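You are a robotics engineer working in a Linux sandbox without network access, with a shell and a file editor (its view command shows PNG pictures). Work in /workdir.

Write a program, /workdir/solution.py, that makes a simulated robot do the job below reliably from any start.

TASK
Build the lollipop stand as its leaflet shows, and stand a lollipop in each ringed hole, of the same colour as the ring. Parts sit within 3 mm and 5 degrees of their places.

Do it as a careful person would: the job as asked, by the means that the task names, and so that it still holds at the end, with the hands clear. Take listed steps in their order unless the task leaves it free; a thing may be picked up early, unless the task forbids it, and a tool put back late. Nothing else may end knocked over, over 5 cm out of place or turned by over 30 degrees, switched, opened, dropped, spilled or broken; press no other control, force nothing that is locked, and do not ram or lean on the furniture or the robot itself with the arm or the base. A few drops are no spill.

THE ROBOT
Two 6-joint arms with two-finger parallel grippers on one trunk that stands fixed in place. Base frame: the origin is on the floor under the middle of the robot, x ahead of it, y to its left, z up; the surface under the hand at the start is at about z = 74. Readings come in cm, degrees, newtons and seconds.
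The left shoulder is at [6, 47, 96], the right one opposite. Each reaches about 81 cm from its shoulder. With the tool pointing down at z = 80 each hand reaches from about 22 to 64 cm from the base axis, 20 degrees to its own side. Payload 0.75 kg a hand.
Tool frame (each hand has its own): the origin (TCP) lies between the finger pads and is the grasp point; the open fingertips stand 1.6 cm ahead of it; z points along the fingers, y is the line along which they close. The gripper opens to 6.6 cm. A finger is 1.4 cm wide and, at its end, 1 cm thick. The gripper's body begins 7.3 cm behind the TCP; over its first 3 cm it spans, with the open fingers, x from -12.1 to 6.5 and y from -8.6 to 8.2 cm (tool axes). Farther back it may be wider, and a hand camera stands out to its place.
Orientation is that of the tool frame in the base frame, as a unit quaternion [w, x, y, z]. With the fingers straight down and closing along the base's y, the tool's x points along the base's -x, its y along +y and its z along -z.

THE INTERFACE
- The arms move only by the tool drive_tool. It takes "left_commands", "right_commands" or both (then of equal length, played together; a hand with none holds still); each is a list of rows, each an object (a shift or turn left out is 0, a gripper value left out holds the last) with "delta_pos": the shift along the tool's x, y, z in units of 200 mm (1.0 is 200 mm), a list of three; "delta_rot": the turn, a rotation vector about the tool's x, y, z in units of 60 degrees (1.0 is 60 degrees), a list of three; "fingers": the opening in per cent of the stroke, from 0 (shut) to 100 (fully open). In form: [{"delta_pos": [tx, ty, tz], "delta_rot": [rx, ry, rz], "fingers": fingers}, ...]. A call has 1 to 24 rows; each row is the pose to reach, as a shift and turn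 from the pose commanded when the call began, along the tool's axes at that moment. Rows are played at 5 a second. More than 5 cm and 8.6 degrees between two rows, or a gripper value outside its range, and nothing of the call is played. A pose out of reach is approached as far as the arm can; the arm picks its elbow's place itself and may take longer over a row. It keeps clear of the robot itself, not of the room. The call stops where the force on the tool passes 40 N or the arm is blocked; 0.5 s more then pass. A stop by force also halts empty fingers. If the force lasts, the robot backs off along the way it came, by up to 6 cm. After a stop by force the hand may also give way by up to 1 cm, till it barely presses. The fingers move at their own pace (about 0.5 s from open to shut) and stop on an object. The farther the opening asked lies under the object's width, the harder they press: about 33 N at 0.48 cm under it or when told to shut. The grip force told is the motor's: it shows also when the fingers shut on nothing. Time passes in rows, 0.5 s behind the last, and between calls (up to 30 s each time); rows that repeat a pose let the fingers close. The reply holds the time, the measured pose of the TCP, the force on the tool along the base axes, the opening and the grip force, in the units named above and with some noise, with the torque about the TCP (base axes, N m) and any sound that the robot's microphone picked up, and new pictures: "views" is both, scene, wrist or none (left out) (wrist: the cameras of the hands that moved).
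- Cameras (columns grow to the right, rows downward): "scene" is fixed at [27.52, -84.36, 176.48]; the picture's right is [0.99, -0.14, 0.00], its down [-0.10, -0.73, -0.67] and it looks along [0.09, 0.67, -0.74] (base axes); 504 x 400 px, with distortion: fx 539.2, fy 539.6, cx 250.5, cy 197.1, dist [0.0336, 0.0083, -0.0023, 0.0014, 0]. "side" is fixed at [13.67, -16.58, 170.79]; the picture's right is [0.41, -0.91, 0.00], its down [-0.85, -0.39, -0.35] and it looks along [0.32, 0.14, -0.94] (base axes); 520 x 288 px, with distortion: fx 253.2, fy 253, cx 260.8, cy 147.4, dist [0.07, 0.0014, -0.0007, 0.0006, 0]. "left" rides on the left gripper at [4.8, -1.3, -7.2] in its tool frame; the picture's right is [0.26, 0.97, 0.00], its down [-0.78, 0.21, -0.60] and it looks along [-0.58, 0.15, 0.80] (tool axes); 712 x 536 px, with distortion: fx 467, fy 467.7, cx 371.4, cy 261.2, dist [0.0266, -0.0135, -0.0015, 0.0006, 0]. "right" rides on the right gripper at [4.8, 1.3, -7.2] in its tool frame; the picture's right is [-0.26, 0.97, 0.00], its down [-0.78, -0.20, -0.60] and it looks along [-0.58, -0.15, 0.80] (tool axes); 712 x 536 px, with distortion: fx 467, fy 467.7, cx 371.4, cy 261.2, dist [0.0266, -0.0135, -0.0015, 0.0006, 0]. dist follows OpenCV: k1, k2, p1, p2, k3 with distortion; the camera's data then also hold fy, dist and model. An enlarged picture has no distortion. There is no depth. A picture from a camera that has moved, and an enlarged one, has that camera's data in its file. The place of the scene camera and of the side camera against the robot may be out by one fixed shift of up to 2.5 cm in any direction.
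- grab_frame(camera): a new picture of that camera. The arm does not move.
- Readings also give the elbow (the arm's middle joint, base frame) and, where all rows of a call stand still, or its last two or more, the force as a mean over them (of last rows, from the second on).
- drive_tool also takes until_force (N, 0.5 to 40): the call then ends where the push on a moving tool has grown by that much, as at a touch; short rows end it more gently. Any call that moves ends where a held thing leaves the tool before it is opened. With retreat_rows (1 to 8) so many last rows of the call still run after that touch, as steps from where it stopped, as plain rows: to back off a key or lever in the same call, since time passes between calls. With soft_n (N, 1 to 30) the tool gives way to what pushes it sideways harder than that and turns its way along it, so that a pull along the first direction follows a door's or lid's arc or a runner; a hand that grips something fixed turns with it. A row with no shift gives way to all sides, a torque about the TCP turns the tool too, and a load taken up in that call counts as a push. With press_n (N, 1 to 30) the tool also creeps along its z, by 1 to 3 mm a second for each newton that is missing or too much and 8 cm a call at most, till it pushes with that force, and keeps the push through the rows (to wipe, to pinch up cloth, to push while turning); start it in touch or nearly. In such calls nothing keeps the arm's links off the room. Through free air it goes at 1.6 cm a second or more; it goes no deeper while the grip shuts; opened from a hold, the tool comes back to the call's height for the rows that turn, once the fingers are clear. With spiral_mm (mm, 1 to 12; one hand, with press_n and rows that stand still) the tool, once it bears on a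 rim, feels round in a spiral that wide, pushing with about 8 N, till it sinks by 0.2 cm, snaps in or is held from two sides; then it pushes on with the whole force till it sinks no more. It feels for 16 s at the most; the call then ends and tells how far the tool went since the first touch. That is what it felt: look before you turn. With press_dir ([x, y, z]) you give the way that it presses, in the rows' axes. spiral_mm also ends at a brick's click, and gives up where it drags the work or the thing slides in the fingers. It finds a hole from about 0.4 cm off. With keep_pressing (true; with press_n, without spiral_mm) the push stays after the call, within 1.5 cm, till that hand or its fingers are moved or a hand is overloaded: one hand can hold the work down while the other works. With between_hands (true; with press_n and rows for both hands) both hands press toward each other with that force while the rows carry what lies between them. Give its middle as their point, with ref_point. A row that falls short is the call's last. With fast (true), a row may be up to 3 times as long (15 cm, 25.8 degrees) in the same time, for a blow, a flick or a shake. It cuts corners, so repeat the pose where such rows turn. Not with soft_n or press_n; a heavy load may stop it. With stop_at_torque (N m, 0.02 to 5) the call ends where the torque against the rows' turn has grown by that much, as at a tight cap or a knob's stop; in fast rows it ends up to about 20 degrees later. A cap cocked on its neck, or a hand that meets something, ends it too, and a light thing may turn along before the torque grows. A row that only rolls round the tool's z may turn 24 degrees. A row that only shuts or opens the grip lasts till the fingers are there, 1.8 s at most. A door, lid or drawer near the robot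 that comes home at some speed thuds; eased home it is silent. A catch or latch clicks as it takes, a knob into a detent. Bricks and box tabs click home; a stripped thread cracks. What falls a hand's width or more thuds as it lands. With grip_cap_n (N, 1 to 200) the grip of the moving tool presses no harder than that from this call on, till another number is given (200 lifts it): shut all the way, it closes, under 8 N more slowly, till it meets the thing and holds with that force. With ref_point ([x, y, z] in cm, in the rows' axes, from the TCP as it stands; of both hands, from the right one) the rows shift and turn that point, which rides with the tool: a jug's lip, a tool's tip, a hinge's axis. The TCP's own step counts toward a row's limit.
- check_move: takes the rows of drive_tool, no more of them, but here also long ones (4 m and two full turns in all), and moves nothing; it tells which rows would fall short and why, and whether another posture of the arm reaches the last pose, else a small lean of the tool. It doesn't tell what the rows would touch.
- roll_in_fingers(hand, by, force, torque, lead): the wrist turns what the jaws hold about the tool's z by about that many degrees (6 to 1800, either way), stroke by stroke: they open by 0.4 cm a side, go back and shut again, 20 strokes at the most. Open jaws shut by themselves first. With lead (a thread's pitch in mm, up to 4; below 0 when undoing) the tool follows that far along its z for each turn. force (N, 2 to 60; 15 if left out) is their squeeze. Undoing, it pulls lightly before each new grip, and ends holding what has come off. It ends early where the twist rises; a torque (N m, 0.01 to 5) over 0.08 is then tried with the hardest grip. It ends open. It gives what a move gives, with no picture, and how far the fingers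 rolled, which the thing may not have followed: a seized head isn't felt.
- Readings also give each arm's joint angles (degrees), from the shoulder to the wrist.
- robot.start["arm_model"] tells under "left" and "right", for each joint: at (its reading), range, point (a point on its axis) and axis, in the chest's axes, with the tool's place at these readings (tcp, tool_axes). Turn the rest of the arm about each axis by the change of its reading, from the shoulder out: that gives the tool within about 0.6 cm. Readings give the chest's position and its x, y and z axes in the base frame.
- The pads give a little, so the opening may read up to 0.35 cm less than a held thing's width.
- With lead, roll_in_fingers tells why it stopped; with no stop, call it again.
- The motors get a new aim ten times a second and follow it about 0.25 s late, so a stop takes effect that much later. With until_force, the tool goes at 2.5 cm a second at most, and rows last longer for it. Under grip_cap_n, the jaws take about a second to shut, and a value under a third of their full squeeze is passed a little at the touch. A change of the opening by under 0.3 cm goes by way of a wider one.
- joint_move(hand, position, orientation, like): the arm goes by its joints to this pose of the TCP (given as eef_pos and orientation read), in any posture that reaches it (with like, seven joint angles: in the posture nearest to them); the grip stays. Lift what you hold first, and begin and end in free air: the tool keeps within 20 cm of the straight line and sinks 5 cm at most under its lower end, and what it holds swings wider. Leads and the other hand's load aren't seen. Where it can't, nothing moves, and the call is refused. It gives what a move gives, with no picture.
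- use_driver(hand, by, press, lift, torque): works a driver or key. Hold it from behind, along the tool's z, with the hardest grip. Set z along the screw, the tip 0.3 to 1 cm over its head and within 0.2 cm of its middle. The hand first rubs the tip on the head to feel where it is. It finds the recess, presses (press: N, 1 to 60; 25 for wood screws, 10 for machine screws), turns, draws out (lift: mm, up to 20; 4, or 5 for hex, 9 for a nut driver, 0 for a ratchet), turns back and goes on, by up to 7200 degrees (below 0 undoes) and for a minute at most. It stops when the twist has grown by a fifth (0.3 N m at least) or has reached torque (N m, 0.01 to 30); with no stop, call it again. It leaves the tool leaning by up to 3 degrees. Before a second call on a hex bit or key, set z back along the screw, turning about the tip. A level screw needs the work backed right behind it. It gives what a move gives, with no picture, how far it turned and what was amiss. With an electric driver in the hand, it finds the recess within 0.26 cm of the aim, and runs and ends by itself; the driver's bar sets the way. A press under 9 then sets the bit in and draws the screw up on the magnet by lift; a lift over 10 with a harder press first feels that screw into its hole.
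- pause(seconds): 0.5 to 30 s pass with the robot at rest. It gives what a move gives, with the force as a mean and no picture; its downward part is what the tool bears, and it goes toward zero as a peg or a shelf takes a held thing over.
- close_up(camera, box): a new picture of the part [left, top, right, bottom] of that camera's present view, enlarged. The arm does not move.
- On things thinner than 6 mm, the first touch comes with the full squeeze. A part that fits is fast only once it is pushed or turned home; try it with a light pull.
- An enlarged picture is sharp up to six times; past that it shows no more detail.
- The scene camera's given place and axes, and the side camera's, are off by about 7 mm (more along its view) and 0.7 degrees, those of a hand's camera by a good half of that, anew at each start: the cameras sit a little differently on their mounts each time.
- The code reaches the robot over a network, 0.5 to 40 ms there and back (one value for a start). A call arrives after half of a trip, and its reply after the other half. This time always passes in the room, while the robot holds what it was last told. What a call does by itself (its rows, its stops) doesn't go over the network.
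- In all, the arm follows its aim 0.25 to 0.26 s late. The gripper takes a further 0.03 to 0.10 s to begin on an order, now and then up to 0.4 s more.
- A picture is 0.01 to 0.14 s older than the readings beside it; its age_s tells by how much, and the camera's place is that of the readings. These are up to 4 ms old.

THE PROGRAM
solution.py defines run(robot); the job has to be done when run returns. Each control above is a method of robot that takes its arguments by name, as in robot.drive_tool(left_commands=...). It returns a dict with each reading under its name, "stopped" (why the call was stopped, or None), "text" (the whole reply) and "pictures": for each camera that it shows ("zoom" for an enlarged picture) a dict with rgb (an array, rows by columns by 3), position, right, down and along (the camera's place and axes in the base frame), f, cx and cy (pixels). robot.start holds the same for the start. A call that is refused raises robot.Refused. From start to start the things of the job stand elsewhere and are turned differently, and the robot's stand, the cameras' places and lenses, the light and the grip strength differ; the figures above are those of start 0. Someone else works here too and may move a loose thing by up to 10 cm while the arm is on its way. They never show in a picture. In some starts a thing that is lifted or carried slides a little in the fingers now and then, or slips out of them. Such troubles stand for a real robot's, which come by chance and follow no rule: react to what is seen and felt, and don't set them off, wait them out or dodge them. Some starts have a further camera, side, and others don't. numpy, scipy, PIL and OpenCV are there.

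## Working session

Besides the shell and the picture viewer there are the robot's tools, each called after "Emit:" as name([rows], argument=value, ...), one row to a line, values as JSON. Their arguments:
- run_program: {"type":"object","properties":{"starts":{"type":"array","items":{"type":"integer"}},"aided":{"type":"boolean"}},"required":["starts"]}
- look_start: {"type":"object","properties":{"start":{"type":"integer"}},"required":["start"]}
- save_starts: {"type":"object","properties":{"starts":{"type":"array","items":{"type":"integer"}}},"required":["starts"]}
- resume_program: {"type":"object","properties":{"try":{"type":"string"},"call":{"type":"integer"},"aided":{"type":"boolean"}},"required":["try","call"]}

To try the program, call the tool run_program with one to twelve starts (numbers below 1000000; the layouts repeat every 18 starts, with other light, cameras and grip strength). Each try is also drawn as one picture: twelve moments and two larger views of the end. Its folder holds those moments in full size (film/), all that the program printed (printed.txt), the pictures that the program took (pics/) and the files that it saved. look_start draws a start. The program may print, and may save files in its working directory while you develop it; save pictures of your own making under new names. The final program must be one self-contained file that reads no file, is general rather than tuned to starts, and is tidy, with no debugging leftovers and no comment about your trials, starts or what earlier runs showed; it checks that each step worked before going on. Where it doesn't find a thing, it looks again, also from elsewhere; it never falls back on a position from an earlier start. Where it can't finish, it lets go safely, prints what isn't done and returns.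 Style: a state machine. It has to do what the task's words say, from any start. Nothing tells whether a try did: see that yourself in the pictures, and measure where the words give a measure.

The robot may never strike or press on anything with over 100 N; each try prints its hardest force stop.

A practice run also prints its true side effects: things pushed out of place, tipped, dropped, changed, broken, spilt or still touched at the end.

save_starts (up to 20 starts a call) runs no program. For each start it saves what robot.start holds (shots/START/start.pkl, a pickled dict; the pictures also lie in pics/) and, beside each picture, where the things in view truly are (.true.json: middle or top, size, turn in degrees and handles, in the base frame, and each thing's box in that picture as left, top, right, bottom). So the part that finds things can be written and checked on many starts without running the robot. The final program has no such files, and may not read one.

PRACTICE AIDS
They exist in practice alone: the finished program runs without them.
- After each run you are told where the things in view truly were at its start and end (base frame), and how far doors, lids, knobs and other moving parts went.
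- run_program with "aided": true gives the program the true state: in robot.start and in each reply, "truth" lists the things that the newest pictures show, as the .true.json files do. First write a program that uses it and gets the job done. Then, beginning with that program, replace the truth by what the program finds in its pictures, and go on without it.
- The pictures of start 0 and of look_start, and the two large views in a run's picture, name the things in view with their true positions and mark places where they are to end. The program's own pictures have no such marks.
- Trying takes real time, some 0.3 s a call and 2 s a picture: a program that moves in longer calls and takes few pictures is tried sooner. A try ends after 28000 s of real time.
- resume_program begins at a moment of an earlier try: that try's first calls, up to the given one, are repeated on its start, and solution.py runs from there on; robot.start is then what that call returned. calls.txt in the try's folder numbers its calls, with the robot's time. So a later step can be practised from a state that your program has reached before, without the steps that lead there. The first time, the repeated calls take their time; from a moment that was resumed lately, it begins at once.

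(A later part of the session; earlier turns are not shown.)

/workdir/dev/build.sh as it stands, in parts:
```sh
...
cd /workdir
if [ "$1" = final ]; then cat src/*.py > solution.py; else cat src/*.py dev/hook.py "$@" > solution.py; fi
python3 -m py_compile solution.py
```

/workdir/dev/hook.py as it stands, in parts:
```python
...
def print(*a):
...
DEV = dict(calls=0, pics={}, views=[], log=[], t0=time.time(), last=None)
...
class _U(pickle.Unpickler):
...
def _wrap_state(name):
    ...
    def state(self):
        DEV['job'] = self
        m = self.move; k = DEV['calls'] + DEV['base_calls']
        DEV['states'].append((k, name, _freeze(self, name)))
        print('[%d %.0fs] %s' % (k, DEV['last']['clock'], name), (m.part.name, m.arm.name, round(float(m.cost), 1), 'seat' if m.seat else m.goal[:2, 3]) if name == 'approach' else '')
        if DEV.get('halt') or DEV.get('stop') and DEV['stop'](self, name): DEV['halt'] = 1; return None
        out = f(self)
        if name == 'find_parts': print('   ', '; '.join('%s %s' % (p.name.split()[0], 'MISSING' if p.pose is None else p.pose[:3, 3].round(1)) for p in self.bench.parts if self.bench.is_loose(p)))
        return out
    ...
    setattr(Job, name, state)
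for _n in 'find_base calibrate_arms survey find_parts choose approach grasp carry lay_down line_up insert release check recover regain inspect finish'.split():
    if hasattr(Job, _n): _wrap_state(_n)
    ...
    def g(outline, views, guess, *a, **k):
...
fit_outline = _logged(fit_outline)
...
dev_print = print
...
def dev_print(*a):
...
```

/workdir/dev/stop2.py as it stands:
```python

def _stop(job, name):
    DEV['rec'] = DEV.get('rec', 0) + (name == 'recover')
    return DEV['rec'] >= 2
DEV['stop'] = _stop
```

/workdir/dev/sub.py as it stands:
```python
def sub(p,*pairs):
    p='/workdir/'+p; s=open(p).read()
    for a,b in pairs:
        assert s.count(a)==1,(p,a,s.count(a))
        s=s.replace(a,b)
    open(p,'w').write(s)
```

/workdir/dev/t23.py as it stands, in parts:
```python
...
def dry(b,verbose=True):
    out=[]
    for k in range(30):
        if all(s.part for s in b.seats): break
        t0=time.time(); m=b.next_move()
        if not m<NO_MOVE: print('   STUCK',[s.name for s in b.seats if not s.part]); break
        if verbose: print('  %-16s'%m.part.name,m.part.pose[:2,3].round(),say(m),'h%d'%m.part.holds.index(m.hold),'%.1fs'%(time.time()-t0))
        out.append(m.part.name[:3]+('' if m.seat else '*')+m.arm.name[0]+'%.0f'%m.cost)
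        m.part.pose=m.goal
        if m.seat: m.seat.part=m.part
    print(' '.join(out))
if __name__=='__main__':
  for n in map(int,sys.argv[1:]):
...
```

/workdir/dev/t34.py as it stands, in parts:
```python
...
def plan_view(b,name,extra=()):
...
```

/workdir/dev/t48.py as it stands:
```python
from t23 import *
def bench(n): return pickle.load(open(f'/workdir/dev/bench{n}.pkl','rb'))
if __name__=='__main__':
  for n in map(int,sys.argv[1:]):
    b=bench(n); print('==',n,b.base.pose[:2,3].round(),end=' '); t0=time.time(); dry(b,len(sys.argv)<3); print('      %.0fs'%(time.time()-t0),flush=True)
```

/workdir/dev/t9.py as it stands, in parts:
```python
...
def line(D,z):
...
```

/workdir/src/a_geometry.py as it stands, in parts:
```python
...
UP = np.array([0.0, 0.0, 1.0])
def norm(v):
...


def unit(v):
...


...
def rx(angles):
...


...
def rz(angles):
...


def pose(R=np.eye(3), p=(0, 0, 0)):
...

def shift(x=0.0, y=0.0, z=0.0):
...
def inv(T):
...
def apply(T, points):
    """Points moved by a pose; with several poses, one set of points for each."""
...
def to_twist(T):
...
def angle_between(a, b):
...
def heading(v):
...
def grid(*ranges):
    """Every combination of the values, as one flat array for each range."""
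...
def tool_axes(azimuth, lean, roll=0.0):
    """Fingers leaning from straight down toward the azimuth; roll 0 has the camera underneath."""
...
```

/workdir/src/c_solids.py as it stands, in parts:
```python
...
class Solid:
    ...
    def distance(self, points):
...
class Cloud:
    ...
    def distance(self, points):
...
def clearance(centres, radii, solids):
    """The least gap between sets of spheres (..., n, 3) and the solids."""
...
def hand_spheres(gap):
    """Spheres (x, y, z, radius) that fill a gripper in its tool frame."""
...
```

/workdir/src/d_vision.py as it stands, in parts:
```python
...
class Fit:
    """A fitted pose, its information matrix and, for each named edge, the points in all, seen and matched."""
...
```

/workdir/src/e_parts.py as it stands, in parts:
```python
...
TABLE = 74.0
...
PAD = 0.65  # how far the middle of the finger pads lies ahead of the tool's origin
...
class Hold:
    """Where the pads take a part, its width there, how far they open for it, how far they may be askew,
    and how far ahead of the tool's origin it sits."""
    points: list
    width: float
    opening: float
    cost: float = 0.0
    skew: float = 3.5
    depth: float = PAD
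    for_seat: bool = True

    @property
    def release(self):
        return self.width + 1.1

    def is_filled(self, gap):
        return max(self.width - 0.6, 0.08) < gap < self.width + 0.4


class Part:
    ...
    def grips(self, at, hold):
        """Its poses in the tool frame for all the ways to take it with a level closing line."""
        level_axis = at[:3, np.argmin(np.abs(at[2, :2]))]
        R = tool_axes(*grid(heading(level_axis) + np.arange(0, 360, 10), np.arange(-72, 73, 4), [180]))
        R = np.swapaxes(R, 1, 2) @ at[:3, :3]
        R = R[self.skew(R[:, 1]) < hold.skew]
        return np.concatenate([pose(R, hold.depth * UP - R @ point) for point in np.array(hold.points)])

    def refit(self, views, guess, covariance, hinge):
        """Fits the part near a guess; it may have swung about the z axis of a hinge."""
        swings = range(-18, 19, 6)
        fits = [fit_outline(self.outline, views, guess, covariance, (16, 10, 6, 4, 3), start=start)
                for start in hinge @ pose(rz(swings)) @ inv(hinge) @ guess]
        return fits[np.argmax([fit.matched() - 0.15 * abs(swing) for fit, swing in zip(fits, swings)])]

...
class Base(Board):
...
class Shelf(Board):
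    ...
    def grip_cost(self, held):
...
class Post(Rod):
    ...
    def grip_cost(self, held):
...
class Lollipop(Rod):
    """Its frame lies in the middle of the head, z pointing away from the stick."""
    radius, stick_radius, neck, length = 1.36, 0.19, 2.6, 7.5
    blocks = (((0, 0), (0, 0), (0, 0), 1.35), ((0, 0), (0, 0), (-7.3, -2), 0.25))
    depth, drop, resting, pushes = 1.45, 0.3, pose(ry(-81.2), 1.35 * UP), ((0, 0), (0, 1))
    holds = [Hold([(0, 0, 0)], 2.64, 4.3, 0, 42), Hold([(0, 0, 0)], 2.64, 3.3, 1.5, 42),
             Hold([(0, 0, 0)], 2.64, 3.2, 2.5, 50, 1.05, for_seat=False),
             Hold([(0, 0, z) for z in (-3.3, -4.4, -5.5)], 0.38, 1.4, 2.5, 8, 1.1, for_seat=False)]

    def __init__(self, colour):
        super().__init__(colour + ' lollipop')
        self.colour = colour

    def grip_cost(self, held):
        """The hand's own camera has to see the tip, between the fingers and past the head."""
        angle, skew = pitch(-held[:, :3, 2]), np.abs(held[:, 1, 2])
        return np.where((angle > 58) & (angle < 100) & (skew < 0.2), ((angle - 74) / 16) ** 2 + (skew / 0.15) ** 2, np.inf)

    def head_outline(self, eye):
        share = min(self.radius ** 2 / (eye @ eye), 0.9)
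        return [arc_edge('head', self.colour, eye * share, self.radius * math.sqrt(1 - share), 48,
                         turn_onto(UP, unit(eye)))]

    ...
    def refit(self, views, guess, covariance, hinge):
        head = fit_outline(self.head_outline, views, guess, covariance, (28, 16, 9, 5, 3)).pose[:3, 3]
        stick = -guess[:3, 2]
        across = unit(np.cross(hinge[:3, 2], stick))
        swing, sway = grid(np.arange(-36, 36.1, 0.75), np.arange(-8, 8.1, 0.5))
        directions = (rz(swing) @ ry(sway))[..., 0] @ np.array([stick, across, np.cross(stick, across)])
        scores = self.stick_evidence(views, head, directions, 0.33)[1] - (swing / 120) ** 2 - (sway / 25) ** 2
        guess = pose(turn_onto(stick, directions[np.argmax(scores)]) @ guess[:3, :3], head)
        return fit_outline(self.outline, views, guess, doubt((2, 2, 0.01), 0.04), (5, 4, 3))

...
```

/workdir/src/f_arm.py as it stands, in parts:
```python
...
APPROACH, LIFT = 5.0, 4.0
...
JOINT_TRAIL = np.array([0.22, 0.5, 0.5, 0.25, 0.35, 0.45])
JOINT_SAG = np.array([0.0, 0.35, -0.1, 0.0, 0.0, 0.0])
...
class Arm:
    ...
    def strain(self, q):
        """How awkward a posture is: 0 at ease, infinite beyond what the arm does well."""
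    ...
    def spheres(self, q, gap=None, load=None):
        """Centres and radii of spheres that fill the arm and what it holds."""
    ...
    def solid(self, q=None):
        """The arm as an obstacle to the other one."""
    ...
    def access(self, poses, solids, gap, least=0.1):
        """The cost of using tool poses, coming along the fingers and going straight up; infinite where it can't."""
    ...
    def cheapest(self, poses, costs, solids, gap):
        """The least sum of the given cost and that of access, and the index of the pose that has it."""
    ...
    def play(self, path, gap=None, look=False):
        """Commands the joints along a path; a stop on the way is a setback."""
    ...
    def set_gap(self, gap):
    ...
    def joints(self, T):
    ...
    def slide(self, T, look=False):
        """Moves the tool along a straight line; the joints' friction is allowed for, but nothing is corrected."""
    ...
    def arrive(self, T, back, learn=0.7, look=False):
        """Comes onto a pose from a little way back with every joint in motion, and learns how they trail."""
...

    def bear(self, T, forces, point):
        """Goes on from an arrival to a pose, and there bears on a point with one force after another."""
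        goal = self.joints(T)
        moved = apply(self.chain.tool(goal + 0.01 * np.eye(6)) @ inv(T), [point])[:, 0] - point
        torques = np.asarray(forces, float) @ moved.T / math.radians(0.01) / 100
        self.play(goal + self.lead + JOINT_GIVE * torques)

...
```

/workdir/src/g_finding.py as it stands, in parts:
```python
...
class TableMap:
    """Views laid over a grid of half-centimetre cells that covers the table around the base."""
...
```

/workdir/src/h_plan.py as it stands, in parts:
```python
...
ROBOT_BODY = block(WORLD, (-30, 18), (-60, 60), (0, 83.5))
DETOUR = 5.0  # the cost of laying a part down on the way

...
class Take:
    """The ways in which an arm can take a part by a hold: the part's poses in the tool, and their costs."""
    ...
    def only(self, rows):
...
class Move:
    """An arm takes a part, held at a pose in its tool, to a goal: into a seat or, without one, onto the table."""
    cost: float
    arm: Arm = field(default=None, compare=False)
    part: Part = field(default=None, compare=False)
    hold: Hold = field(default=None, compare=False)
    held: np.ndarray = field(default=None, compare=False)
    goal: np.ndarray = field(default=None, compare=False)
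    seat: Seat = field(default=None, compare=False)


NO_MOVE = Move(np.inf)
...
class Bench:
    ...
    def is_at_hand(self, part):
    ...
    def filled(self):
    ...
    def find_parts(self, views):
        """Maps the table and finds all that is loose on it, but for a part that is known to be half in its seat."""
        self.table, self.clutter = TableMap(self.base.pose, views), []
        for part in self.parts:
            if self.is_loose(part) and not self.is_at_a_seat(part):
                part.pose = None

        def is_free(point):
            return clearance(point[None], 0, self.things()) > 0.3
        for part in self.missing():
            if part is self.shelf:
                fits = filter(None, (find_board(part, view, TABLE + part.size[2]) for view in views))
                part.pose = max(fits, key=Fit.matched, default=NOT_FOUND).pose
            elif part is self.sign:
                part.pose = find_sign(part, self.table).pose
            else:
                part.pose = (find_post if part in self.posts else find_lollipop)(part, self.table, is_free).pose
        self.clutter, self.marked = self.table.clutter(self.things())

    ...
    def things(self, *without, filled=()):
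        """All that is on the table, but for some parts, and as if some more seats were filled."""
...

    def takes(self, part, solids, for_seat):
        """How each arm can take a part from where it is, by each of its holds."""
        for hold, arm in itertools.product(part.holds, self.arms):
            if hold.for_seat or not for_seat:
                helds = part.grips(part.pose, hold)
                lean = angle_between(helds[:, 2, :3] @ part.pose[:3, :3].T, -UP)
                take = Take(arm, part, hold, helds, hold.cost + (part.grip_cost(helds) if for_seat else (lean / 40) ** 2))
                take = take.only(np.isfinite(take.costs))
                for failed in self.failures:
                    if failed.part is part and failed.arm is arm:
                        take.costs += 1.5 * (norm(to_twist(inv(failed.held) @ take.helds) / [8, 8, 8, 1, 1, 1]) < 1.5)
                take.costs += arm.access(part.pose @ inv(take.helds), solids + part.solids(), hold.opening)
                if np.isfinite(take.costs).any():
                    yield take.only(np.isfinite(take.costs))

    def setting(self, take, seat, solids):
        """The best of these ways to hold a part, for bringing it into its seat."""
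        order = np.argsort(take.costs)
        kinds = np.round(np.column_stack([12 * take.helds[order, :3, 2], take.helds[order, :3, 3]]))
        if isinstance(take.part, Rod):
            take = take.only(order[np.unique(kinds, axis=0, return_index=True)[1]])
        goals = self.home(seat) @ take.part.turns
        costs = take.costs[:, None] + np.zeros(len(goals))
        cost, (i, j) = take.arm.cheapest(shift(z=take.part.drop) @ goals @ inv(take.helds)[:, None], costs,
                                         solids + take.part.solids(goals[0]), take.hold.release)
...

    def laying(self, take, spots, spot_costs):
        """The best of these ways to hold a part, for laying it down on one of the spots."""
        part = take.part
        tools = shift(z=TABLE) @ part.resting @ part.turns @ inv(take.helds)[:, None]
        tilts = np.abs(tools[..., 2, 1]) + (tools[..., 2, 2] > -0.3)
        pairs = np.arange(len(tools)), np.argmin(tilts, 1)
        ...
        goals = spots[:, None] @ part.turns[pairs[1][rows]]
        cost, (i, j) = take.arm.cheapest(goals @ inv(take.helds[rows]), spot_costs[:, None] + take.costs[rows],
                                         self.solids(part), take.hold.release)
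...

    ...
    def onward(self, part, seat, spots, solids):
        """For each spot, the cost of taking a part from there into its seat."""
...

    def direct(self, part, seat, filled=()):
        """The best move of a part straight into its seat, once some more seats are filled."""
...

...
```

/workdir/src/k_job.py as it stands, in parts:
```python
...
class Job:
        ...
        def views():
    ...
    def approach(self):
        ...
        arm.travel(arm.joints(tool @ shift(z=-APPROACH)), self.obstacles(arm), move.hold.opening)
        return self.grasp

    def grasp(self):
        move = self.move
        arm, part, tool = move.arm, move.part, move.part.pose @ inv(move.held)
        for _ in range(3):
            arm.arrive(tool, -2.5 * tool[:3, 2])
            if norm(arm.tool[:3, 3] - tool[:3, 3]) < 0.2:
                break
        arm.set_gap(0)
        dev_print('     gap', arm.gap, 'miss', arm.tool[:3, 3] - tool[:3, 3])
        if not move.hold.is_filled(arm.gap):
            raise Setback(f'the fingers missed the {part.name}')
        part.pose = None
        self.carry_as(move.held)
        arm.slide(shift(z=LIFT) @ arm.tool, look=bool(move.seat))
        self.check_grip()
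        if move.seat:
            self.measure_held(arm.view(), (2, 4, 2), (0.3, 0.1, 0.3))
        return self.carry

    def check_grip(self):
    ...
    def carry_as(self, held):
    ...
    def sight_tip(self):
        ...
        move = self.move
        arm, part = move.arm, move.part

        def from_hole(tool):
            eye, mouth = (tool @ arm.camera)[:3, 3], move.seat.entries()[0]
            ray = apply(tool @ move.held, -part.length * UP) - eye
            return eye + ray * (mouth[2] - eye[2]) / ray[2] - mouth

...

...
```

```bash
cd /workdir/dev; cat t34.py | head -40; cat > t49.py <<'E'
from t48 import *
import t34
ims=[]
for a in sys.argv[1:]:
    n,c=a.split(':'); b=bench(int(n)); L=[l for l in b.lollipops if l.colour==c][0]; B=b.base.pose
    h=L.pose[:3,3]; tip=apply(L.pose,(0,0,-7.5)); S=b.things(L)
    d=[(round(float(s.distance(h[None])[0]-1.36),2),round(float(s.distance(apply(L.pose,[(0,0,-4.4)]))[0]),2)) for s in S]
    print(a,'head',h,'rel',apply(inv(B),h),'stick heading %.0f'%heading(tip-h),'tip z %.2f'%tip[2],'near',sorted(d)[:3],'dist to shoulders',[round(float(norm((h-a_.chain.shoulder)[:2])),1) for a_ in b.arms])
    im=t34.plan_view(b,a); ims.append(cv2.resize(im,None,fx=.66,fy=.66,interpolation=cv2.INTER_AREA))
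ims+=[0*ims[0]]*(-len(ims)%3)
cv2.imwrite('/workdir/v/m.png',np.vstack([np.hstack(ims[k:k+3]) for k in range(0,len(ims),3)]))
E
rm -f ../v/m.png; python3 t49.py 2:pink 5:purple 9:purple 11:pink 13:purple 17:orange 6:red 12:green
```

```text
from world import *
def plan_view(b,name,extra=()):
    s=8; im=np.full((60*s,120*s,3),255,np.uint8)
    def px(p): return (int((60-p[1])*s),int((75-p[0])*s))
    X,Y=np.meshgrid(75-np.arange(60*s)/s,60-np.arange(120*s)/s,indexing='ij')
    for z,col in ((74.5,(200,200,200)),(80,(160,160,160))):
        P=np.stack([X,Y,0*X+z],-1)[::2,::2]
        m=clearance(P[...,None,:],0,b.things())<0.05
        im[cv2.resize(np.uint8(m),im.shape[1::-1])>0]=col
    C=dict(red=(0,0,255),orange=(0,140,255),yellow=(0,220,220),green=(0,180,0),blue=(255,100,0),purple=(200,0,130),pink=(200,120,255),brown=(30,60,110))
    for L in b.lollipops:
        if L.pose is not None:
            cv2.line(im,px(L.pose[:3,3]),px(apply(L.pose,(0,0,-7.5))),C[L.colour],2); cv2.circle(im,px(L.pose[:3,3]),int(1.35*s),C[L.colour],-1)
    for a in b.arms: cv2.circle(im,px(a.chain.shoulder),10,(0,0,0),2)
    cv2.putText(im,name,(10,30),0,1,(0,0,0),2)
    return im
if __name__=='__main__':
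    ims=[plan_view(true_bench(n),str(n))[:, :640] for n in range(18)]
    ims=[cv2.resize(i,None,fx=.6,fy=.6,interpolation=cv2.INTER_AREA) for i in ims]; ims+= [ims[0]*0]*2
    cv2.imwrite('/workdir/v/m.png',np.vstack([np.hstack(ims[k:k+5]) for k in range(0,20,5)]))
    b=true_bench(0); print([a.chain.shoulder for a in b.arms], b.arms[0].chain.upper,b.arms[0].chain.fore,b.arms[0].chain.hand,b.arms[0].chain.low,b.arms[0].chain.high,b.arms[0].chain.bend)
2:pink head [61.13 17.03 75.46] rel [14.24 24.96 -1.22] stick heading -95 tip z 74.33 near [(0.78, 1.73), (3.01, 2.78), (3.88, 8.79)] dist to shoulders [84.6, 62.8]
5:purple head [54.09 15.94 75.41] rel [ 6.95 14.31 -1.24] stick heading 172 tip z 74.29 near [(0.13, 0.85), (2.08, 3.95), (4.5, 9.83)] dist to shoulders [79.1, 57.2]
9:purple head [56.21 19.95 75.43] rel [13.95 17.96 -1.22] stick heading -101 tip z 74.36 near [(0.49, 2.33), (1.56, 3.51), (4.67, 2.05)] dist to shoulders [83.6, 57.0]
11:pink head [32.88 11.97 75.37] rel [-13.7   20.54  -1.33] stick heading -88 tip z 74.59 near [(0.24, 1.42), (7.7, 12.74), (8.3, 13.74)] dist to shoulders [64.9, 44.2]
13:purple head [58.1   5.87 75.41] rel [10.76 14.21 -1.28] stick heading 29 tip z 74.25 near [(0.23, 2.48), (4.38, 10.07), (4.55, 2.06)] dist to shoulders [74.2, 66.3]
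17:orange head [55.47 11.75 75.4 ] rel [ 8.31 19.82 -1.27] stick heading -104 tip z 74.29 near [(0.35, 0.61), (6.46, 8.82), (7.76, 4.77)] dist to shoulders [76.8, 60.7]
6:red head [61.85  0.86 75.38] rel [14.12 -0.29 -1.26] stick heading -173 tip z 74.29 near [(1.38, 6.74), (6.76, 3.8), (9.64, 11.19)] dist to shoulders [73.6, 72.5]
12:green head [56.33  1.33 75.4 ] rel [ 9.16 -0.62 -1.27] stick heading -51 tip z 74.26 near [(1.8, 5.86), (6.12, 4.7), (14.56, 19.32)] dist to shoulders [69.8, 68.0]
```

View /workdir/v/m.png

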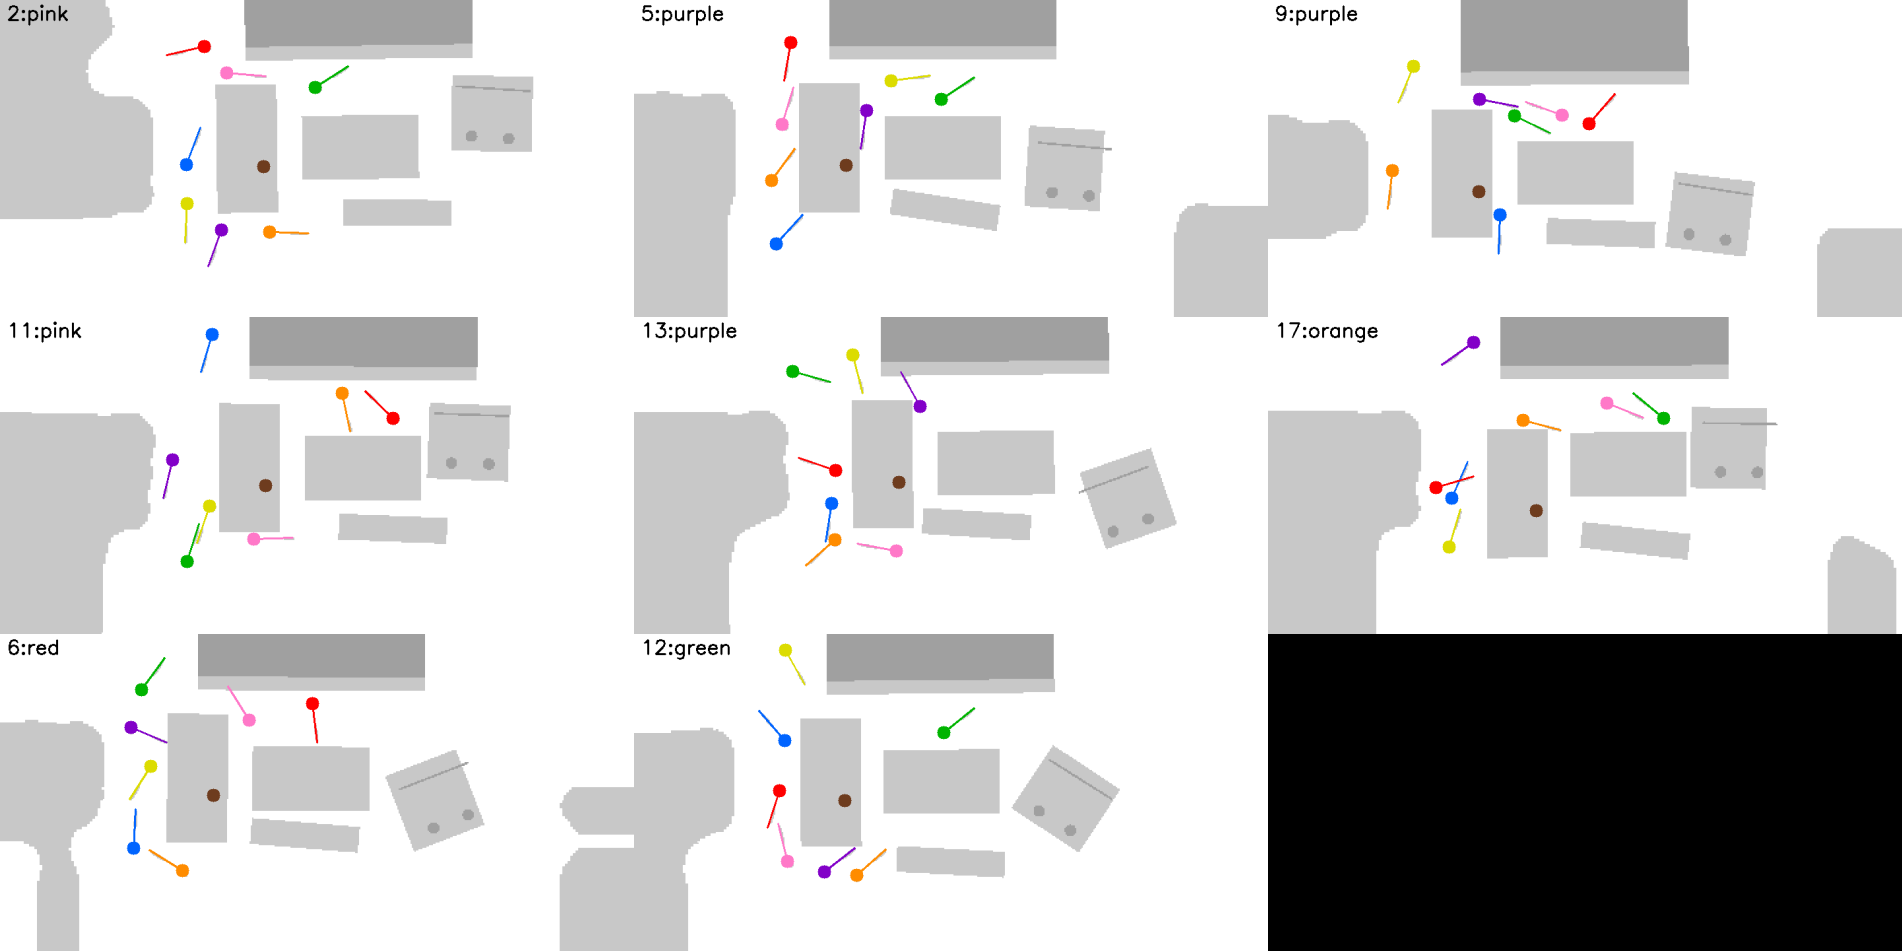

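```bash
cd /workdir/dev; python3 - <<'E'
from sub import sub
sub('src/e_parts.py',
('''    """Where the pads take a part, its width there, how far they open for it, how far they may be askew,
    and how far ahead of the tool's origin it sits."""
    points: list
    width: float
    opening: float
    cost: float = 0.0
    skew: float = 3.5
    depth: float = PAD
    for_seat: bool = True
''','''    """A way to hold a part."""
    points: list  # where the pads may take it
    width: float
    opening: float
    cost: float = 0.0
    skew: float = 3.5  # how far the closing line may be from square
    depth: float = PAD  # how far ahead of the tool's origin the point lies
    banks: tuple = (0,)  # how the closing line may slope
    for_seat: bool = True
'''),
('''        """Its poses in the tool frame for all the ways to take it with a level closing line."""
        level_axis = at[:3, np.argmin(np.abs(at[2, :2]))]
        R = tool_axes(*grid(heading(level_axis) + np.arange(0, 360, 10), np.arange(-72, 73, 4), [180]))
        R = np.swapaxes(R, 1, 2) @ at[:3, :3]
''','''        """Its poses in the tool frame for all the ways to take it by a hold."""
        level_axis = at[:3, np.argmin(np.abs(at[2, :2]))]
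        azimuth, lean, bank = grid(heading(level_axis) + np.arange(0, 360, 10), np.arange(-72, 73, 4), hold.banks)
        R = np.swapaxes(tool_axes(azimuth, lean, 180) @ rx(bank), 1, 2) @ at[:3, :3]
'''),
('''    def refit(self, views, guess, covariance, hinge):
        """Fits the part near''','''    def settled(self, helds, hold):
        """Its poses in the tool frame once the fingers have shut on it."""
        return helds

    def refit(self, views, guess, covariance, hinge):
        """Fits the part near'''),
('''             Hold([(0, 0, 0)], 2.64, 3.2, 2.5, 50, 1.05, for_seat=False),
             Hold([(0, 0, z) for z in (-3.3, -4.4, -5.5)], 0.38, 1.4, 2.5, 8, 1.1, for_seat=False)]
''','''             Hold([(0, 0, 0)], 2.64, 3.3, 2.5, 50, 0.9, (0, -12, 12), False),
             Hold([(0, 0, z) for z in (-3.3, -4.4, -5.5)], 0.38, 1.4, 2.5, 4, 1.1, (0, -8, 8, -16, 16), False),
             Hold([(0, 0, z) for z in (-3.8, -5.2)], 0.38, 2.6, 4, 46, 1.1, (0, -10, 10), False)]
    straddle = Hold([], 2.64, 3.0)
'''),
('''    def head_outline(self, eye):''','''    def settled(self, helds, hold):
        """Pads that shut on the stick turn it square."""
        if hold.width > 1:
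            return helds
        along = unit(helds[..., :3, 2] * [1, 0, 1])
        across = np.broadcast_to((0, 1, 0), along.shape)
        point = inv(helds)[..., 2, :] @ (0, 0, hold.depth, 1)
        R = np.stack([np.cross(across, along), across, along], -1)
        return pose(R, hold.depth * UP - along * point[..., None])

    def rolled(self, way):
        """Its pose after its head is pushed along the table; the tip trails."""
        stick = -self.length * self.pose[:3, 2]
        return pose(rz(heading(stick - way) - heading(stick)) @ self.pose[:3, :3], self.pose[:3, 3] + way)

    def head_outline(self, eye):'''),
('''        head = fit_outline(self.head_outline, views, guess, covariance, (28, 16, 9, 5, 3)).pose[:3, 3]
''','''        asides = np.stack(grid((0, -1.3, 1.3), (0, -1.3, 1.3), [0]), -1) @ views[0].at[:3, :3].T
        fits = (fit_outline(self.head_outline, views, guess, covariance, (28, 16, 9, 5, 3), start=start)
                for start in pose(p=asides) @ guess)
        head = max(fits, key=Fit.matched).pose[:3, 3]
'''))
s=open('/workdir/src/h_plan.py').read()
a=s.index("    def takes(self"); b=s.index("    def setting(self")
s=s[:a]+'''    def takes(self, part, at, hold, solids, for_seat=False):
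        """How each arm can take a part at a pose by a hold."""
        helds = part.grips(at, hold)
        lean = angle_between(helds[:, 2, :3] @ at[:3, :3].T, -UP)
        costs = hold.cost + (part.grip_cost(helds) if for_seat else (lean / 40) ** 2)
        near = [solid for solid in solids if solid.distance(at[None, :3, 3])[0] < 12]
        tools, tips, body = at @ inv(helds), hand_spheres(hold.opening)[:12], part.spheres()
        settled = apply(tools @ part.settled(helds, hold), body[:, :3])
        least = min(clearance(apply(at, body[:, :3]), body[:, 3], near), 0) - 0.3
        usable = (np.isfinite(costs) & (clearance(apply(tools, tips[:, :3]), tips[:, 3], near) > 0.1)
                  & (clearance(settled, body[:, 3], near) > least))
        for arm in self.arms:
            take = Take(arm, part, hold, helds[usable], costs[usable])
            take.costs += self.mishaps(take) + arm.access(tools[usable], solids + part.solids(at), hold.opening)
            if np.isfinite(take.costs).any():
                yield take.only(np.isfinite(take.costs))

    def mishaps(self, take):
        """An extra cost for the grips that are like one that has failed."""
        return sum(1.5 * (norm(to_twist(inv(failed.held) @ take.helds) / [8, 8, 8, 1, 1, 1]) < 1.5)
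                   for failed in self.failures if failed.part is take.part and failed.arm is take.arm and len(take.helds))

    def taking_cost(self, part, at, holds, solids):
        return min((take.costs.min() for hold in holds for take in self.takes(part, at, hold, solids)), default=np.inf)

'''+s[b:]
a=s.index("    def direct(self")
s=s[:a]+'''    def direct(self, part, seat):
        """The best move of a part straight into its seat."""
        solids = self.solids(part)
        return min((self.setting(take, seat, solids) for hold in part.holds if hold.for_seat
                    for take in self.takes(part, part.pose, hold, solids, True)), default=NO_MOVE)

    def staged(self, part, seat, filled=()):
        """The best move that lays a part where it can be taken well for its seat, once some more seats are filled."""
        best = NO_MOVE
        if part.resting is not None:
            spots, costs = self.spots(part)
            costs += self.onward(part, seat, spots, self.solids(part, filled=filled))
            spots, costs = spots[np.isfinite(costs)], costs[np.isfinite(costs)]
            for hold in part.holds:
                if len(spots) and DETOUR + costs.min() + hold.cost + 1 < best.cost:
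                    takes = self.takes(part, part.pose, hold, self.solids(part))
                    best = min([best, *(self.laying(take, spots, costs) for take in takes)])
        return best

    def nudge(self, lollipop):
        """The best sweep of the open fingertips across a lollipop's head that rolls it to where it can be taken."""
        hold, head, solids, body = lollipop.straddle, lollipop.pose[:3, 3], self.solids(lollipop), lollipop.spheres()
        lean, flip, height = grid(np.arange(-42, 43, 6), (1, -1), (0.3, 0.8))
        least = min(clearance(apply(lollipop.pose, body[:, :3]), body[:, 3], solids), 0.3) - 0.2
        moves = []
        for azimuth, sweep in itertools.product(range(0, 360, 15), (1.5, 2.3, 3.5)):
            way = rz(azimuth)[:, 0]
            goal = lollipop.rolled((sweep - 0.5) * way)
            if clearance(apply(goal, body[:, :3]), body[:, 3], solids) > least:
                R = tool_axes(azimuth - 90 * flip, lean, 180)
                lift = height + 0.5 + 0.25 * np.abs(R[:, 2, 0])
                tools = pose(R, head + lift[:, None] * UP - 1.1 * R[:, :, 2])
                for arm in self.arms:
                    costs = (arm.access(tools, solids + lollipop.solids(), hold.opening) + height + sweep / 4
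                             + arm.access(pose(p=sweep * way) @ tools, solids, hold.opening) + (lean / 40) ** 2)
                    tool = tools[np.argmin(costs)]
                    moves.append(Move(costs.min() / 2, arm, lollipop, hold, inv(tool) @ lollipop.pose, goal,
                                      sweep=sweep * (way @ tool[:3, 1])))
        for move in moves:
            move.cost += 3 * max(2 - clearance(move.goal[None, :3, 3], lollipop.radius, self.things(lollipop)), 0)
        moves = [move for move in sorted(moves)[:12] if move < NO_MOVE]
        for move in moves:
            move.cost += NUDGE + min(self.taking_cost(lollipop, move.goal, lollipop.holds[:4], solids), 15)
        return min(moves, default=NO_MOVE)

    def best(self, part, seat):
        move = self.direct(part, seat)
        return move if move.cost < DETOUR else min(move, self.staged(part, seat))

    def clearing(self, stand):
        """A move that lays out a lollipop which would be hard to take once the stand is up, if there is one."""
        stuck = []
        for seat in self.seats:
            part = seat.takers[0]
            if part in self.lollipops and self.is_at_hand(part) and part not in self.within_reach:
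                solids = self.solids(part, filled=stand)
                is_easy = not self.is_behind(part) and self.taking_cost(part, part.pose, part.holds[:1], solids) < 1.5
                move = NO_MOVE if is_easy else self.staged(part, seat, stand)
                if is_easy or move < NO_MOVE:
                    self.within_reach.add(part)
                else:
                    stuck.append(part)
                if move < NO_MOVE:
                    return move
        return min(map(self.nudge, stuck), default=NO_MOVE)

    def next_move(self):
        """The next move in the leaflet's order."""
        empty = [seat for seat in self.seats if seat.part is None]
        stand = [seat for seat in empty if seat.takers[0] not in self.lollipops]
        step = next(step for step in self.steps if empty[0] in step)

        def moves():
            if stand:
                yield self.clearing(stand)
            for seat in filter(empty.__contains__, step):
                yield min((self.best(part, seat) for part in seat.takers if self.is_at_hand(part)), default=NO_MOVE)
            yield from (self.nudge(part) for seat in step for part in seat.takers
                        if part in self.lollipops and self.is_at_hand(part))
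        return next((move for move in moves() if move < NO_MOVE), NO_MOVE)

    def is_behind(self, part):
        x, y, _ = apply(inv(self.base.pose), part.pose[:3, 3])
        return x > 0 and abs(y) < Base.size[1] / 2 + 5
'''
open('/workdir/src/h_plan.py','w').write(s)
sub('src/h_plan.py',
("DETOUR = 5.0  # the cost of laying a part down on the way","DETOUR, NUDGE = 5.0, 4.0  # the costs of laying a part down on the way, and of rolling it aside"),
('''into a seat or, without one, onto the table."""
    cost: float''','''into a seat or, without one, onto the table.

    With a sweep the fingers stay open, and push the part by moving that far along their closing line.
    """
    cost: float'''),
("    seat: Seat = field(default=None, compare=False)\n","    seat: Seat = field(default=None, compare=False)\n    sweep: float = 0.0\n"),
('''        part = take.part
        tools = shift(z=TABLE) @ part.resting @ part.turns @ inv(take.helds)[:, None]
''','''        part, helds = take.part, take.part.settled(take.helds, take.hold)
        tools = shift(z=TABLE) @ part.resting @ part.turns @ inv(helds)[:, None]
'''),
("take.arm.cheapest(goals @ inv(take.helds[rows]),","take.arm.cheapest(goals @ inv(helds[rows]),"),
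("        self.table, self.clutter = TableMap(self.base.pose, views), []\n","        self.table, self.clutter, self.within_reach = TableMap(self.base.pose, views), [], set()\n"),
)
sub('src/k_job.py',
("        return self.grasp\n",'''        return self.nudge if move.sweep else self.grasp

    def close_in(self):
        arm, tool = self.move.arm, self.move.part.pose @ inv(self.move.held)
        for _ in range(3):
            arm.arrive(tool, -2.5 * tool[:3, 2])
            if norm(arm.tool[:3, 3] - tool[:3, 3]) < 0.2:
                break
        dev_print('     miss', arm.tool[:3, 3] - tool[:3, 3], 'F', DEV['last'][arm.name + '_wrist_force'])
        return tool

    def nudge(self):
        """Rolls a lollipop away from what it lies against."""
        arm, part, sweep = self.move.arm, self.move.part, self.move.sweep
        tool = self.close_in()
        arm.glide(tool @ shift(y=sweep))
        dev_print('     swept', inv(tool)[:3] @ arm.tool[:, 3], 'F', DEV['last'][arm.name + '_wrist_force'])
        part.pose = part.rolled(tool[:3, 1] * (sweep - math.copysign(0.5, sweep)))
        arm.slide(shift(z=LIFT) @ arm.tool)
        return self.choose
'''),
('''        arm, part, tool = move.arm, move.part, move.part.pose @ inv(move.held)
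        for _ in range(3):
            arm.arrive(tool, -2.5 * tool[:3, 2])
            if norm(arm.tool[:3, 3] - tool[:3, 3]) < 0.2:
                break
        arm.set_gap(0)
        dev_print('     gap', arm.gap, 'miss', arm.tool[:3, 3] - tool[:3, 3])
''','''        arm, part = move.arm, move.part
        self.close_in()
        arm.set_gap(0)
        dev_print('     gap', arm.gap)
'''),
("        self.carry_as(move.held)\n        arm.slide","        self.carry_as(part.settled(move.held, move.hold))\n        arm.slide"))
sub('src/f_arm.py',
('''    def bear(self''','''    def glide(self, T):
        """Goes on slowly from an arrival to a pose nearby."""
        way = self.joints(T) - self.read
        sense = np.clip(way / 0.3, -1, 1)
        trail = np.where(way > 0, self.trail[0], self.trail[1]) + JOINT_TRAIL * np.sign(way) - JOINT_SAG
        lead = self.lead + np.abs(sense) * (trail - self.lead)
        self.play(self.read + lead + way * np.linspace(0, 1, 10)[:, None])

    def bear(self'''),
("        sense = np.clip(way / 0.3, -1, 1)\n",""),("np.abs(sense) * (trail","np.minimum(np.abs(way) / 0.3, 1) * (trail"))
sub('dev/hook.py',("choose approach grasp","choose approach nudge grasp"),("'seat' if m.seat else m.goal[:2, 3])","'seat' if m.seat else m.goal[:2, 3], m.sweep or 'h%d' % m.part.holds.index(m.hold))"))
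sub('dev/t23.py',("'h%d'%m.part.holds.index(m.hold)","m.sweep or 'h%d'%m.part.holds.index(m.hold)"),("('' if m.seat else '*')+m.arm.name[0]+'%.0f'%m.cost","('' if m.seat else '~' if m.sweep else '*')+m.arm.name[0]+'%.0f'%m.cost+('' if m.sweep or m.hold is m.part.holds[0] else 'h%d'%m.part.holds.index(m.hold))"))
E
(python3 t48.py 0 1 2 3 4 5 6 7 > /tmp/a.txt 2>&1 &) ; python3 t48.py 8 9 10 11 12 13 16 17; sleep 20; cat /tmp/a.txt
```

```text
== 8 [47. -9.] pin*r9 posr1 posr1 sher1 sigr1 pinr1 blu*l7 blur1 purr1 oral2 grel2 yell1 redl3h1
      21s
== 9 [42.  2.] pin*l8 blu*l11h3 pur*l11h3 gre*l8 red*r10 posr1 posr1 shel1 sigr1 pinl1 blul1 purl1 oral3 grel1 yel*l6 yell1 red*r7 redl1
      31s
== 10 [51. -4.] pur*l8 yel*r9 posr1 posr1 sher3 sigr2 pinl2 blul1 purl1 oral3 grer1 yelr1 red*l6 redl1
      23s
== 11 [47. -9.] pin*r13h3 blu*l10 ora*r9 yel*l10h3 red*r8 posr1 posr1 sher1 sigr1 pinr1 blur1 purl5h1 orar1 grel2 yell1 redr1
      30s
== 12 [47.  2.] gre*l12h2 yel*l12h2 posr2 posr1 shel1 sigr1 pinl1 blul3h1 purl1 oral1 grer1 yell1 redl4
      22s
== 13 [47. -8.] yel*l10 pur~l11 pur*l11h2 posr1 posr1 sher1 sigr1 pinr1 blul2 purl1 oral4 gre*l7 grer1 yell1 redl1
      30s
== 16 [48. -8.] pur*r8 gre*r7 posr1 posr1 sher1 sigr1 pinl4 blul1 purr1 oral3 grer1 yel*l6 yell1 redl1
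      22s
== 17 [47. -8.] pin*r8 pur*l9 gre*r10h3 ora~l7 posr1 posr1 sher1 sigr1 pinr1 blu*l7 blur1 purl1 ora*l7 orar1 grer1 yell1 red*l6 redl1
      34s
== 0 [47. -4.] ora*l9h3 posr1 posr1 sher1 sigr1 pinl2 blul2 purl1 orar1 gre*l6 grel1 yell4 redl1
      26s
== 1 [47.  1.] pur*r7 yel*l7 posr2 posr1 shel1 sigr1 pinl1 blul1 purr1 oral1 grel1 yell1 red*l7 redl1
      20s
== 2 [47. -8.] gre*l12h1 pin~l9 pin*l11h1 posr1 posr1 sher1 sigr1 pinr1 blul1 purl1 oral3 grel1 yell1 red*l7 redr1
      34s
== 3 [41. -4.] pur*l10h3 gre*r8 yel*l10h1 posr1 posr1 sher1 sigr1 pinl4h1 blu*l6 blur1 purl1 orar1 grer2 yell1 redl1
      27s
== 4 [42. -4.] ora*l8 gre*r7 posr1 posr1 sher1 sigr1 pinl3 blu*l7 blur1 pur*l6 purr1 oral1 grer1 yell1 redl1
      28s
== 5 [47.  2.] gre*l11h2 yel*l7 pur~l9 pur*l9 posr2 posr1 shel2 sigr1 pinl3h1 blul1 purl1 oral1 grel1 yell1 red*l7 redl1
      36s
```

```bash
cd /workdir/dev; tail -n 4 /tmp/a.txt; python3 - <<'E'
from sub import sub
sub('src/h_plan.py',
('''                is_easy = not self.is_behind(part) and self.taking_cost(part, part.pose, part.holds[:1], solids) < 1.5
                move = NO_MOVE if is_easy else self.staged(part, seat, stand)
                if is_easy or move < NO_MOVE:
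                    self.within_reach.add(part)
                else:
                    stuck.append(part)
                if move < NO_MOVE:
                    return move
''','''                if not self.is_behind(part) and self.taking_cost(part, part.pose, part.holds[:1], solids) < 1.5:
                    self.within_reach.add(part)
                    continue
                move = self.staged(part, seat, stand)
                if move < NO_MOVE:
                    return move
                stuck.append(part)
'''))
sub('src/k_job.py',
('''        self.check_grip()
        return self.release

    def line_up''','''        self.check_grip()
        self.bench.within_reach.add(move.part)
        return self.release

    def line_up'''))
sub('dev/t23.py',("        if m.seat: m.seat.part=m.part\n","        if m.seat: m.seat.part=m.part\n        elif not m.sweep: b.within_reach.add(m.part)\n"))
E
python3 t48.py 6 | cut -c1-150; ./build.sh dev/stop2.py
```

```text
== 4 [42. -4.] ora*l8 gre*r7 posr1 posr1 sher1 sigr1 pinl3 blu*l7 blur1 pur*l6 purr1 oral1 grer1 yell1 redl1
      28s
== 5 [47.  2.] gre*l11h2 yel*l7 pur~l9 pur*l9 posr2 posr1 shel2 sigr1 pinl3h1 blul1 purl1 oral1 grel1 yell1 red*l7 redl1
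      36s
== 6 [48.  1.]   pink lollipop    [59. 13.] l 7.1 [az-177 ln-28 > az-130 ln-22] to [31.  7.] h80 h0 1.7s
  red lollipop     [62.  1.] l 22.3 [az 135 ln-42 > az 130 ln-42] to [61.  0.] h-178 -1.5 4.4s
  red lollipop     [61.  0.] l 24.2 [az 135 ln-42 > az 140 ln-42] to [62.  1.] h-174 1.5 4.6s
  red lollipop     [62.  1.] l 22.3 [az 135 ln-42 > az 130 ln-42] to [61.  0.] h-179 -1.5 4.6s
  red lollipop     [61.  0.] l 24.2 [az 135 ln-42 > az 140 ln-42] to [62.  1.] h-174 1.5 3.8s
  red lollipop     [62.  1.] l 22.3 [az 135 ln-42 > az 130 ln-42] to [61.  0.] h-179 -1.5 3.6s
  red lollipop     [61.  0.] l 24.2 [az 135 ln-42 > az 140 ln-42] to [62.  1.] h-175 1.5 4.2s
  red lollipop     [62.  1.] l 22.3 [az 135 ln-42 > az 130 ln-42] to [61.  0.] h180 -1.5 3.0s
  red lollipop     [61.  0.] l 24.2 [az 135 ln-42 > az 140 ln-42] to [62.  1.] h-175 1.5 2.7s
  red lollipop     [62.  1.] l 22.3 [az 135 ln-42 > az 129 ln-42] to [61.  0.] h179 -1.5 2.8s
  red lollipop     [61.  0.] l 24.2 [az 135 ln-42 > az 140 ln-42] to [62.  1.] h-176 1.5 2.9s
  red lollipop     [62.  1.] l 22.3 [az 135 ln-42 > az 129 ln-42] to [61.  0.] h179 -1.5 2.7s
  red lollipop     [61.  0.] l 24.2 [az 135 ln-42 > az 140 ln-42] to [62.  1.] h-176 1.5 3.6s
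  red lollipop     [62.  1.] l 22.3 [az 135 ln-42 > az 129 ln-42] to [61.  0.] h178 -1.5 4.0s
  red lollipop     [61.  0.] l 24.2 [az 135 ln-42 > az 140 ln-42] to [62.  1.] h-177 1.5 3.0s
  red lollipop     [62.  1.] l 22.3 [az 135 ln-42 > az 129 ln-42] to [61.  0.] h178 -1.5 3.6s
  red lollipop     [61.  0.] l 24.2 [az 135 ln-42 > az 140 ln-42] to [62.  1.] h-177 1.5 3.6s
  red lollipop     [62.  1.] l 22.3 [az 135 ln-42 > az 129 ln-42] to [61.  0.] h177 -1.5 3.4s
  red lollipop     [61.  0.] l 24.2 [az 135 ln-42 > az 140 ln-42] to [62.  1.] h-178 1.5 3.2s
  red lollipop     [62.  1.] l 22.3 [az 135 ln-42 > az 129 ln-42] to [61.  0.] h177 -1.5 2.8s
  red lollipop     [61.  0.] l 24.2 [az 135 ln-42 > az 140 ln-42] to [62.  1.] h-178 1.5 2.8s
  red lollipop     [62.  1.] l 22.3 [az 135 ln-42 > az 129 ln-42] to [61.  0.] h176 -1.5 2.4s
  red lollipop     [61.  0.] l 24.2 [az 135 ln-42 > az 140 ln-42] to [62.  1.] h-179 1.5 2.5s
  red lollipop     [62.  1.] l 22.3 [az 135 ln-42 > az 129 ln-42] to [61.  0.] h176 -1.5 2.5s
  red lollipop     [61.  0.] l 24.2 [az 135 ln-42 > az 140 ln-42] to [62.  1.] h-179 1.5 2.7s
  red lollipop     [62.  1.] l 22.3 [az 135 ln-42 > az 129 ln-42] to [61.  0.] h175 -1.5 2.5s
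  red lollipop     [61.  0.] l 24.2 [az 135 ln-42 > az 140 ln-42] to [62.  1.] h-180 1.5 3.3s
  red lollipop     [62.  1.] l 22.3 [az 135 ln-42 > az 129 ln-42] to [61.  0.] h175 -1.5 2.8s
  red lollipop     [61.  0.] l 24.2 [az 135 ln-42 > az 140 ln-42] to [62.  1.] h180 1.5 2.7s
  red lollipop     [62.  1.] l 22.3 [az 135 ln-42 > az 129 ln-42] to [61.  0.] h174 -1.5 3.0s
pin*l7 red~l22 red~l24 red~l22 red~l24 red~l22 red~l24 red~l22 red~l24 red~l22 red~l24 red~l22 red~l24 red~l22 red~l24 red~l22 red~l24 red~l22 red~l24
      95s
```

```bash
cd /workdir/dev; pkill -f t48.py; cat > t50.py <<'E'
from t48 import *
for a in sys.argv[1:]:
    n,c=a.split(':'); b=bench(int(n)); L=[l for l in b.lollipops if l.colour==c][0]; S=b.solids(L)
    for hi,hold in enumerate(L.holds):
        H=L.grips(L.pose,hold); T=L.pose@inv(H)
        for arm in b.arms:
            q=arm.chain.joints(T); ok=np.isfinite(arm.strain(q))
            if not ok.any(): print(a,hi,arm.name,'no reach'); continue
            cs,r=arm.spheres(q[ok],hold.opening); SS=S+L.solids()
            G=np.array([s.distance(cs.reshape(-1,3)).reshape(cs.shape[:-1])-r for s in SS]); g=G.min((0,2))
            acc=arm.access(T[ok],SS,hold.opening)
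            for k in np.argsort(-g)[:2]:
                si,sp=np.unravel_index(np.argmin(G[:,k]),G[:,k].shape); t=T[ok][k]
                print(a,'h',hi,arm.name,ok.sum(),'feasible',np.isfinite(acc).sum(),'room %.2f'%g[k],'solid',si,'sphere',hand_spheres(hold.opening)[sp] if sp<len(hand_spheres(1)) else 'link','z',t[:3,2],'x',t[:3,0],'q',q[ok][k].round())
E
python3 t50.py 6:red; python3 t48.py 7 7
```

```text
6:red 0 right no reach
6:red h 0 left 6 feasible 0 room -2.58 solid 1 sphere [ 5.2 -1.4 -7.8  2.7] z [ 0.78 -0.51 -0.37] x [-0.31  0.2  -0.93] q [ -42.   68.   60.  153.   21. -157.]
6:red h 0 left 6 feasible 0 room -2.70 solid 6 sphere [ 5.2 -1.4 -7.8  2.7] z [ 0.75 -0.49 -0.44] x [-0.37  0.24 -0.9 ] q [ -42.   67.   59.  142.   16. -146.]
6:red 1 right no reach
6:red h 1 left 6 feasible 0 room -2.58 solid 1 sphere [ 5.2 -1.4 -7.8  2.7] z [ 0.78 -0.51 -0.37] x [-0.31  0.2  -0.93] q [ -42.   68.   60.  153.   21. -157.]
6:red h 1 left 6 feasible 0 room -2.70 solid 6 sphere [ 5.2 -1.4 -7.8  2.7] z [ 0.75 -0.49 -0.44] x [-0.37  0.24 -0.9 ] q [ -42.   67.   59.  142.   16. -146.]
6:red 2 right no reach
6:red h 2 left 62 feasible 0 room -1.49 solid 6 sphere [ 5.2  1.4 -7.8  2.7] z [ 0.54 -0.46 -0.7 ] x [-0.66  0.28 -0.69] q [-39.  68.  45.  -1.  25. -11.]
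6:red h 2 left 62 feasible 0 room -1.94 solid 6 sphere [ 5.2 -1.4 -7.8  2.7] z [ 0.5  -0.57 -0.65] x [-0.56  0.36 -0.74] q [-37.  67.  48. -30.  21.  27.]
6:red h 3 right 56 feasible 0 room -0.43 solid 6 sphere [ 5.2 -1.4 -7.8  2.7] z [ 0.52  0.25 -0.82] x [-0.85  0.04 -0.53] q [ 47.  68.  41. -19.  40.  59.]
6:red h 3 right 56 feasible 0 room -0.78 solid 6 sphere [ 1.35 -1.85 -3.3   1.15] z [ 0.52  0.25 -0.82] x [-0.85  0.04 -0.53] q [ 47.  65.  47. -21.  37.  62.]
6:red 3 left no reach
6:red h 4 right 401 feasible 0 room -0.37 solid 6 sphere [ 5.2 -1.4 -7.8  2.7] z [ 0.47  0.35 -0.81] x [-0.65 -0.49 -0.59] q [44. 67. 43. -7. 35. 14.]
6:red h 4 right 401 feasible 0 room -0.37 solid 6 sphere [ 5.2 -1.4 -7.8  2.7] z [ 0.4   0.43 -0.81] x [-0.55 -0.59 -0.59] q [42. 67. 43.  6. 35. -6.]
6:red h 4 left 334 feasible 0 room -0.05 solid 6 sphere [ 5.2  1.4 -7.8  2.7] z [ 0.41 -0.36 -0.84] x [-0.78  0.33 -0.53] q [-42.  67.  41.   1.  41. -16.]
6:red h 4 left 334 feasible 0 room -0.37 solid 6 sphere [ 5.2 -1.4 -7.8  2.7] z [ 0.49 -0.32 -0.81] x [-0.68  0.44 -0.59] q [-44.  66.  45.  12.  37. -18.]
== 7 [47.  2.] gre*r10h2 posr2 posr1 sher2 sigr1 pinl1 blul1 purl2 ora*l6 orar1 grel1 yell1 redl2
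      14s
== 7 [47.  2.] gre*r10h2 posr2 posr1 sher2 sigr1 pinl1 blul1 purl2 ora*l6 orar1 grel1 yell1 redl2
      14s
```

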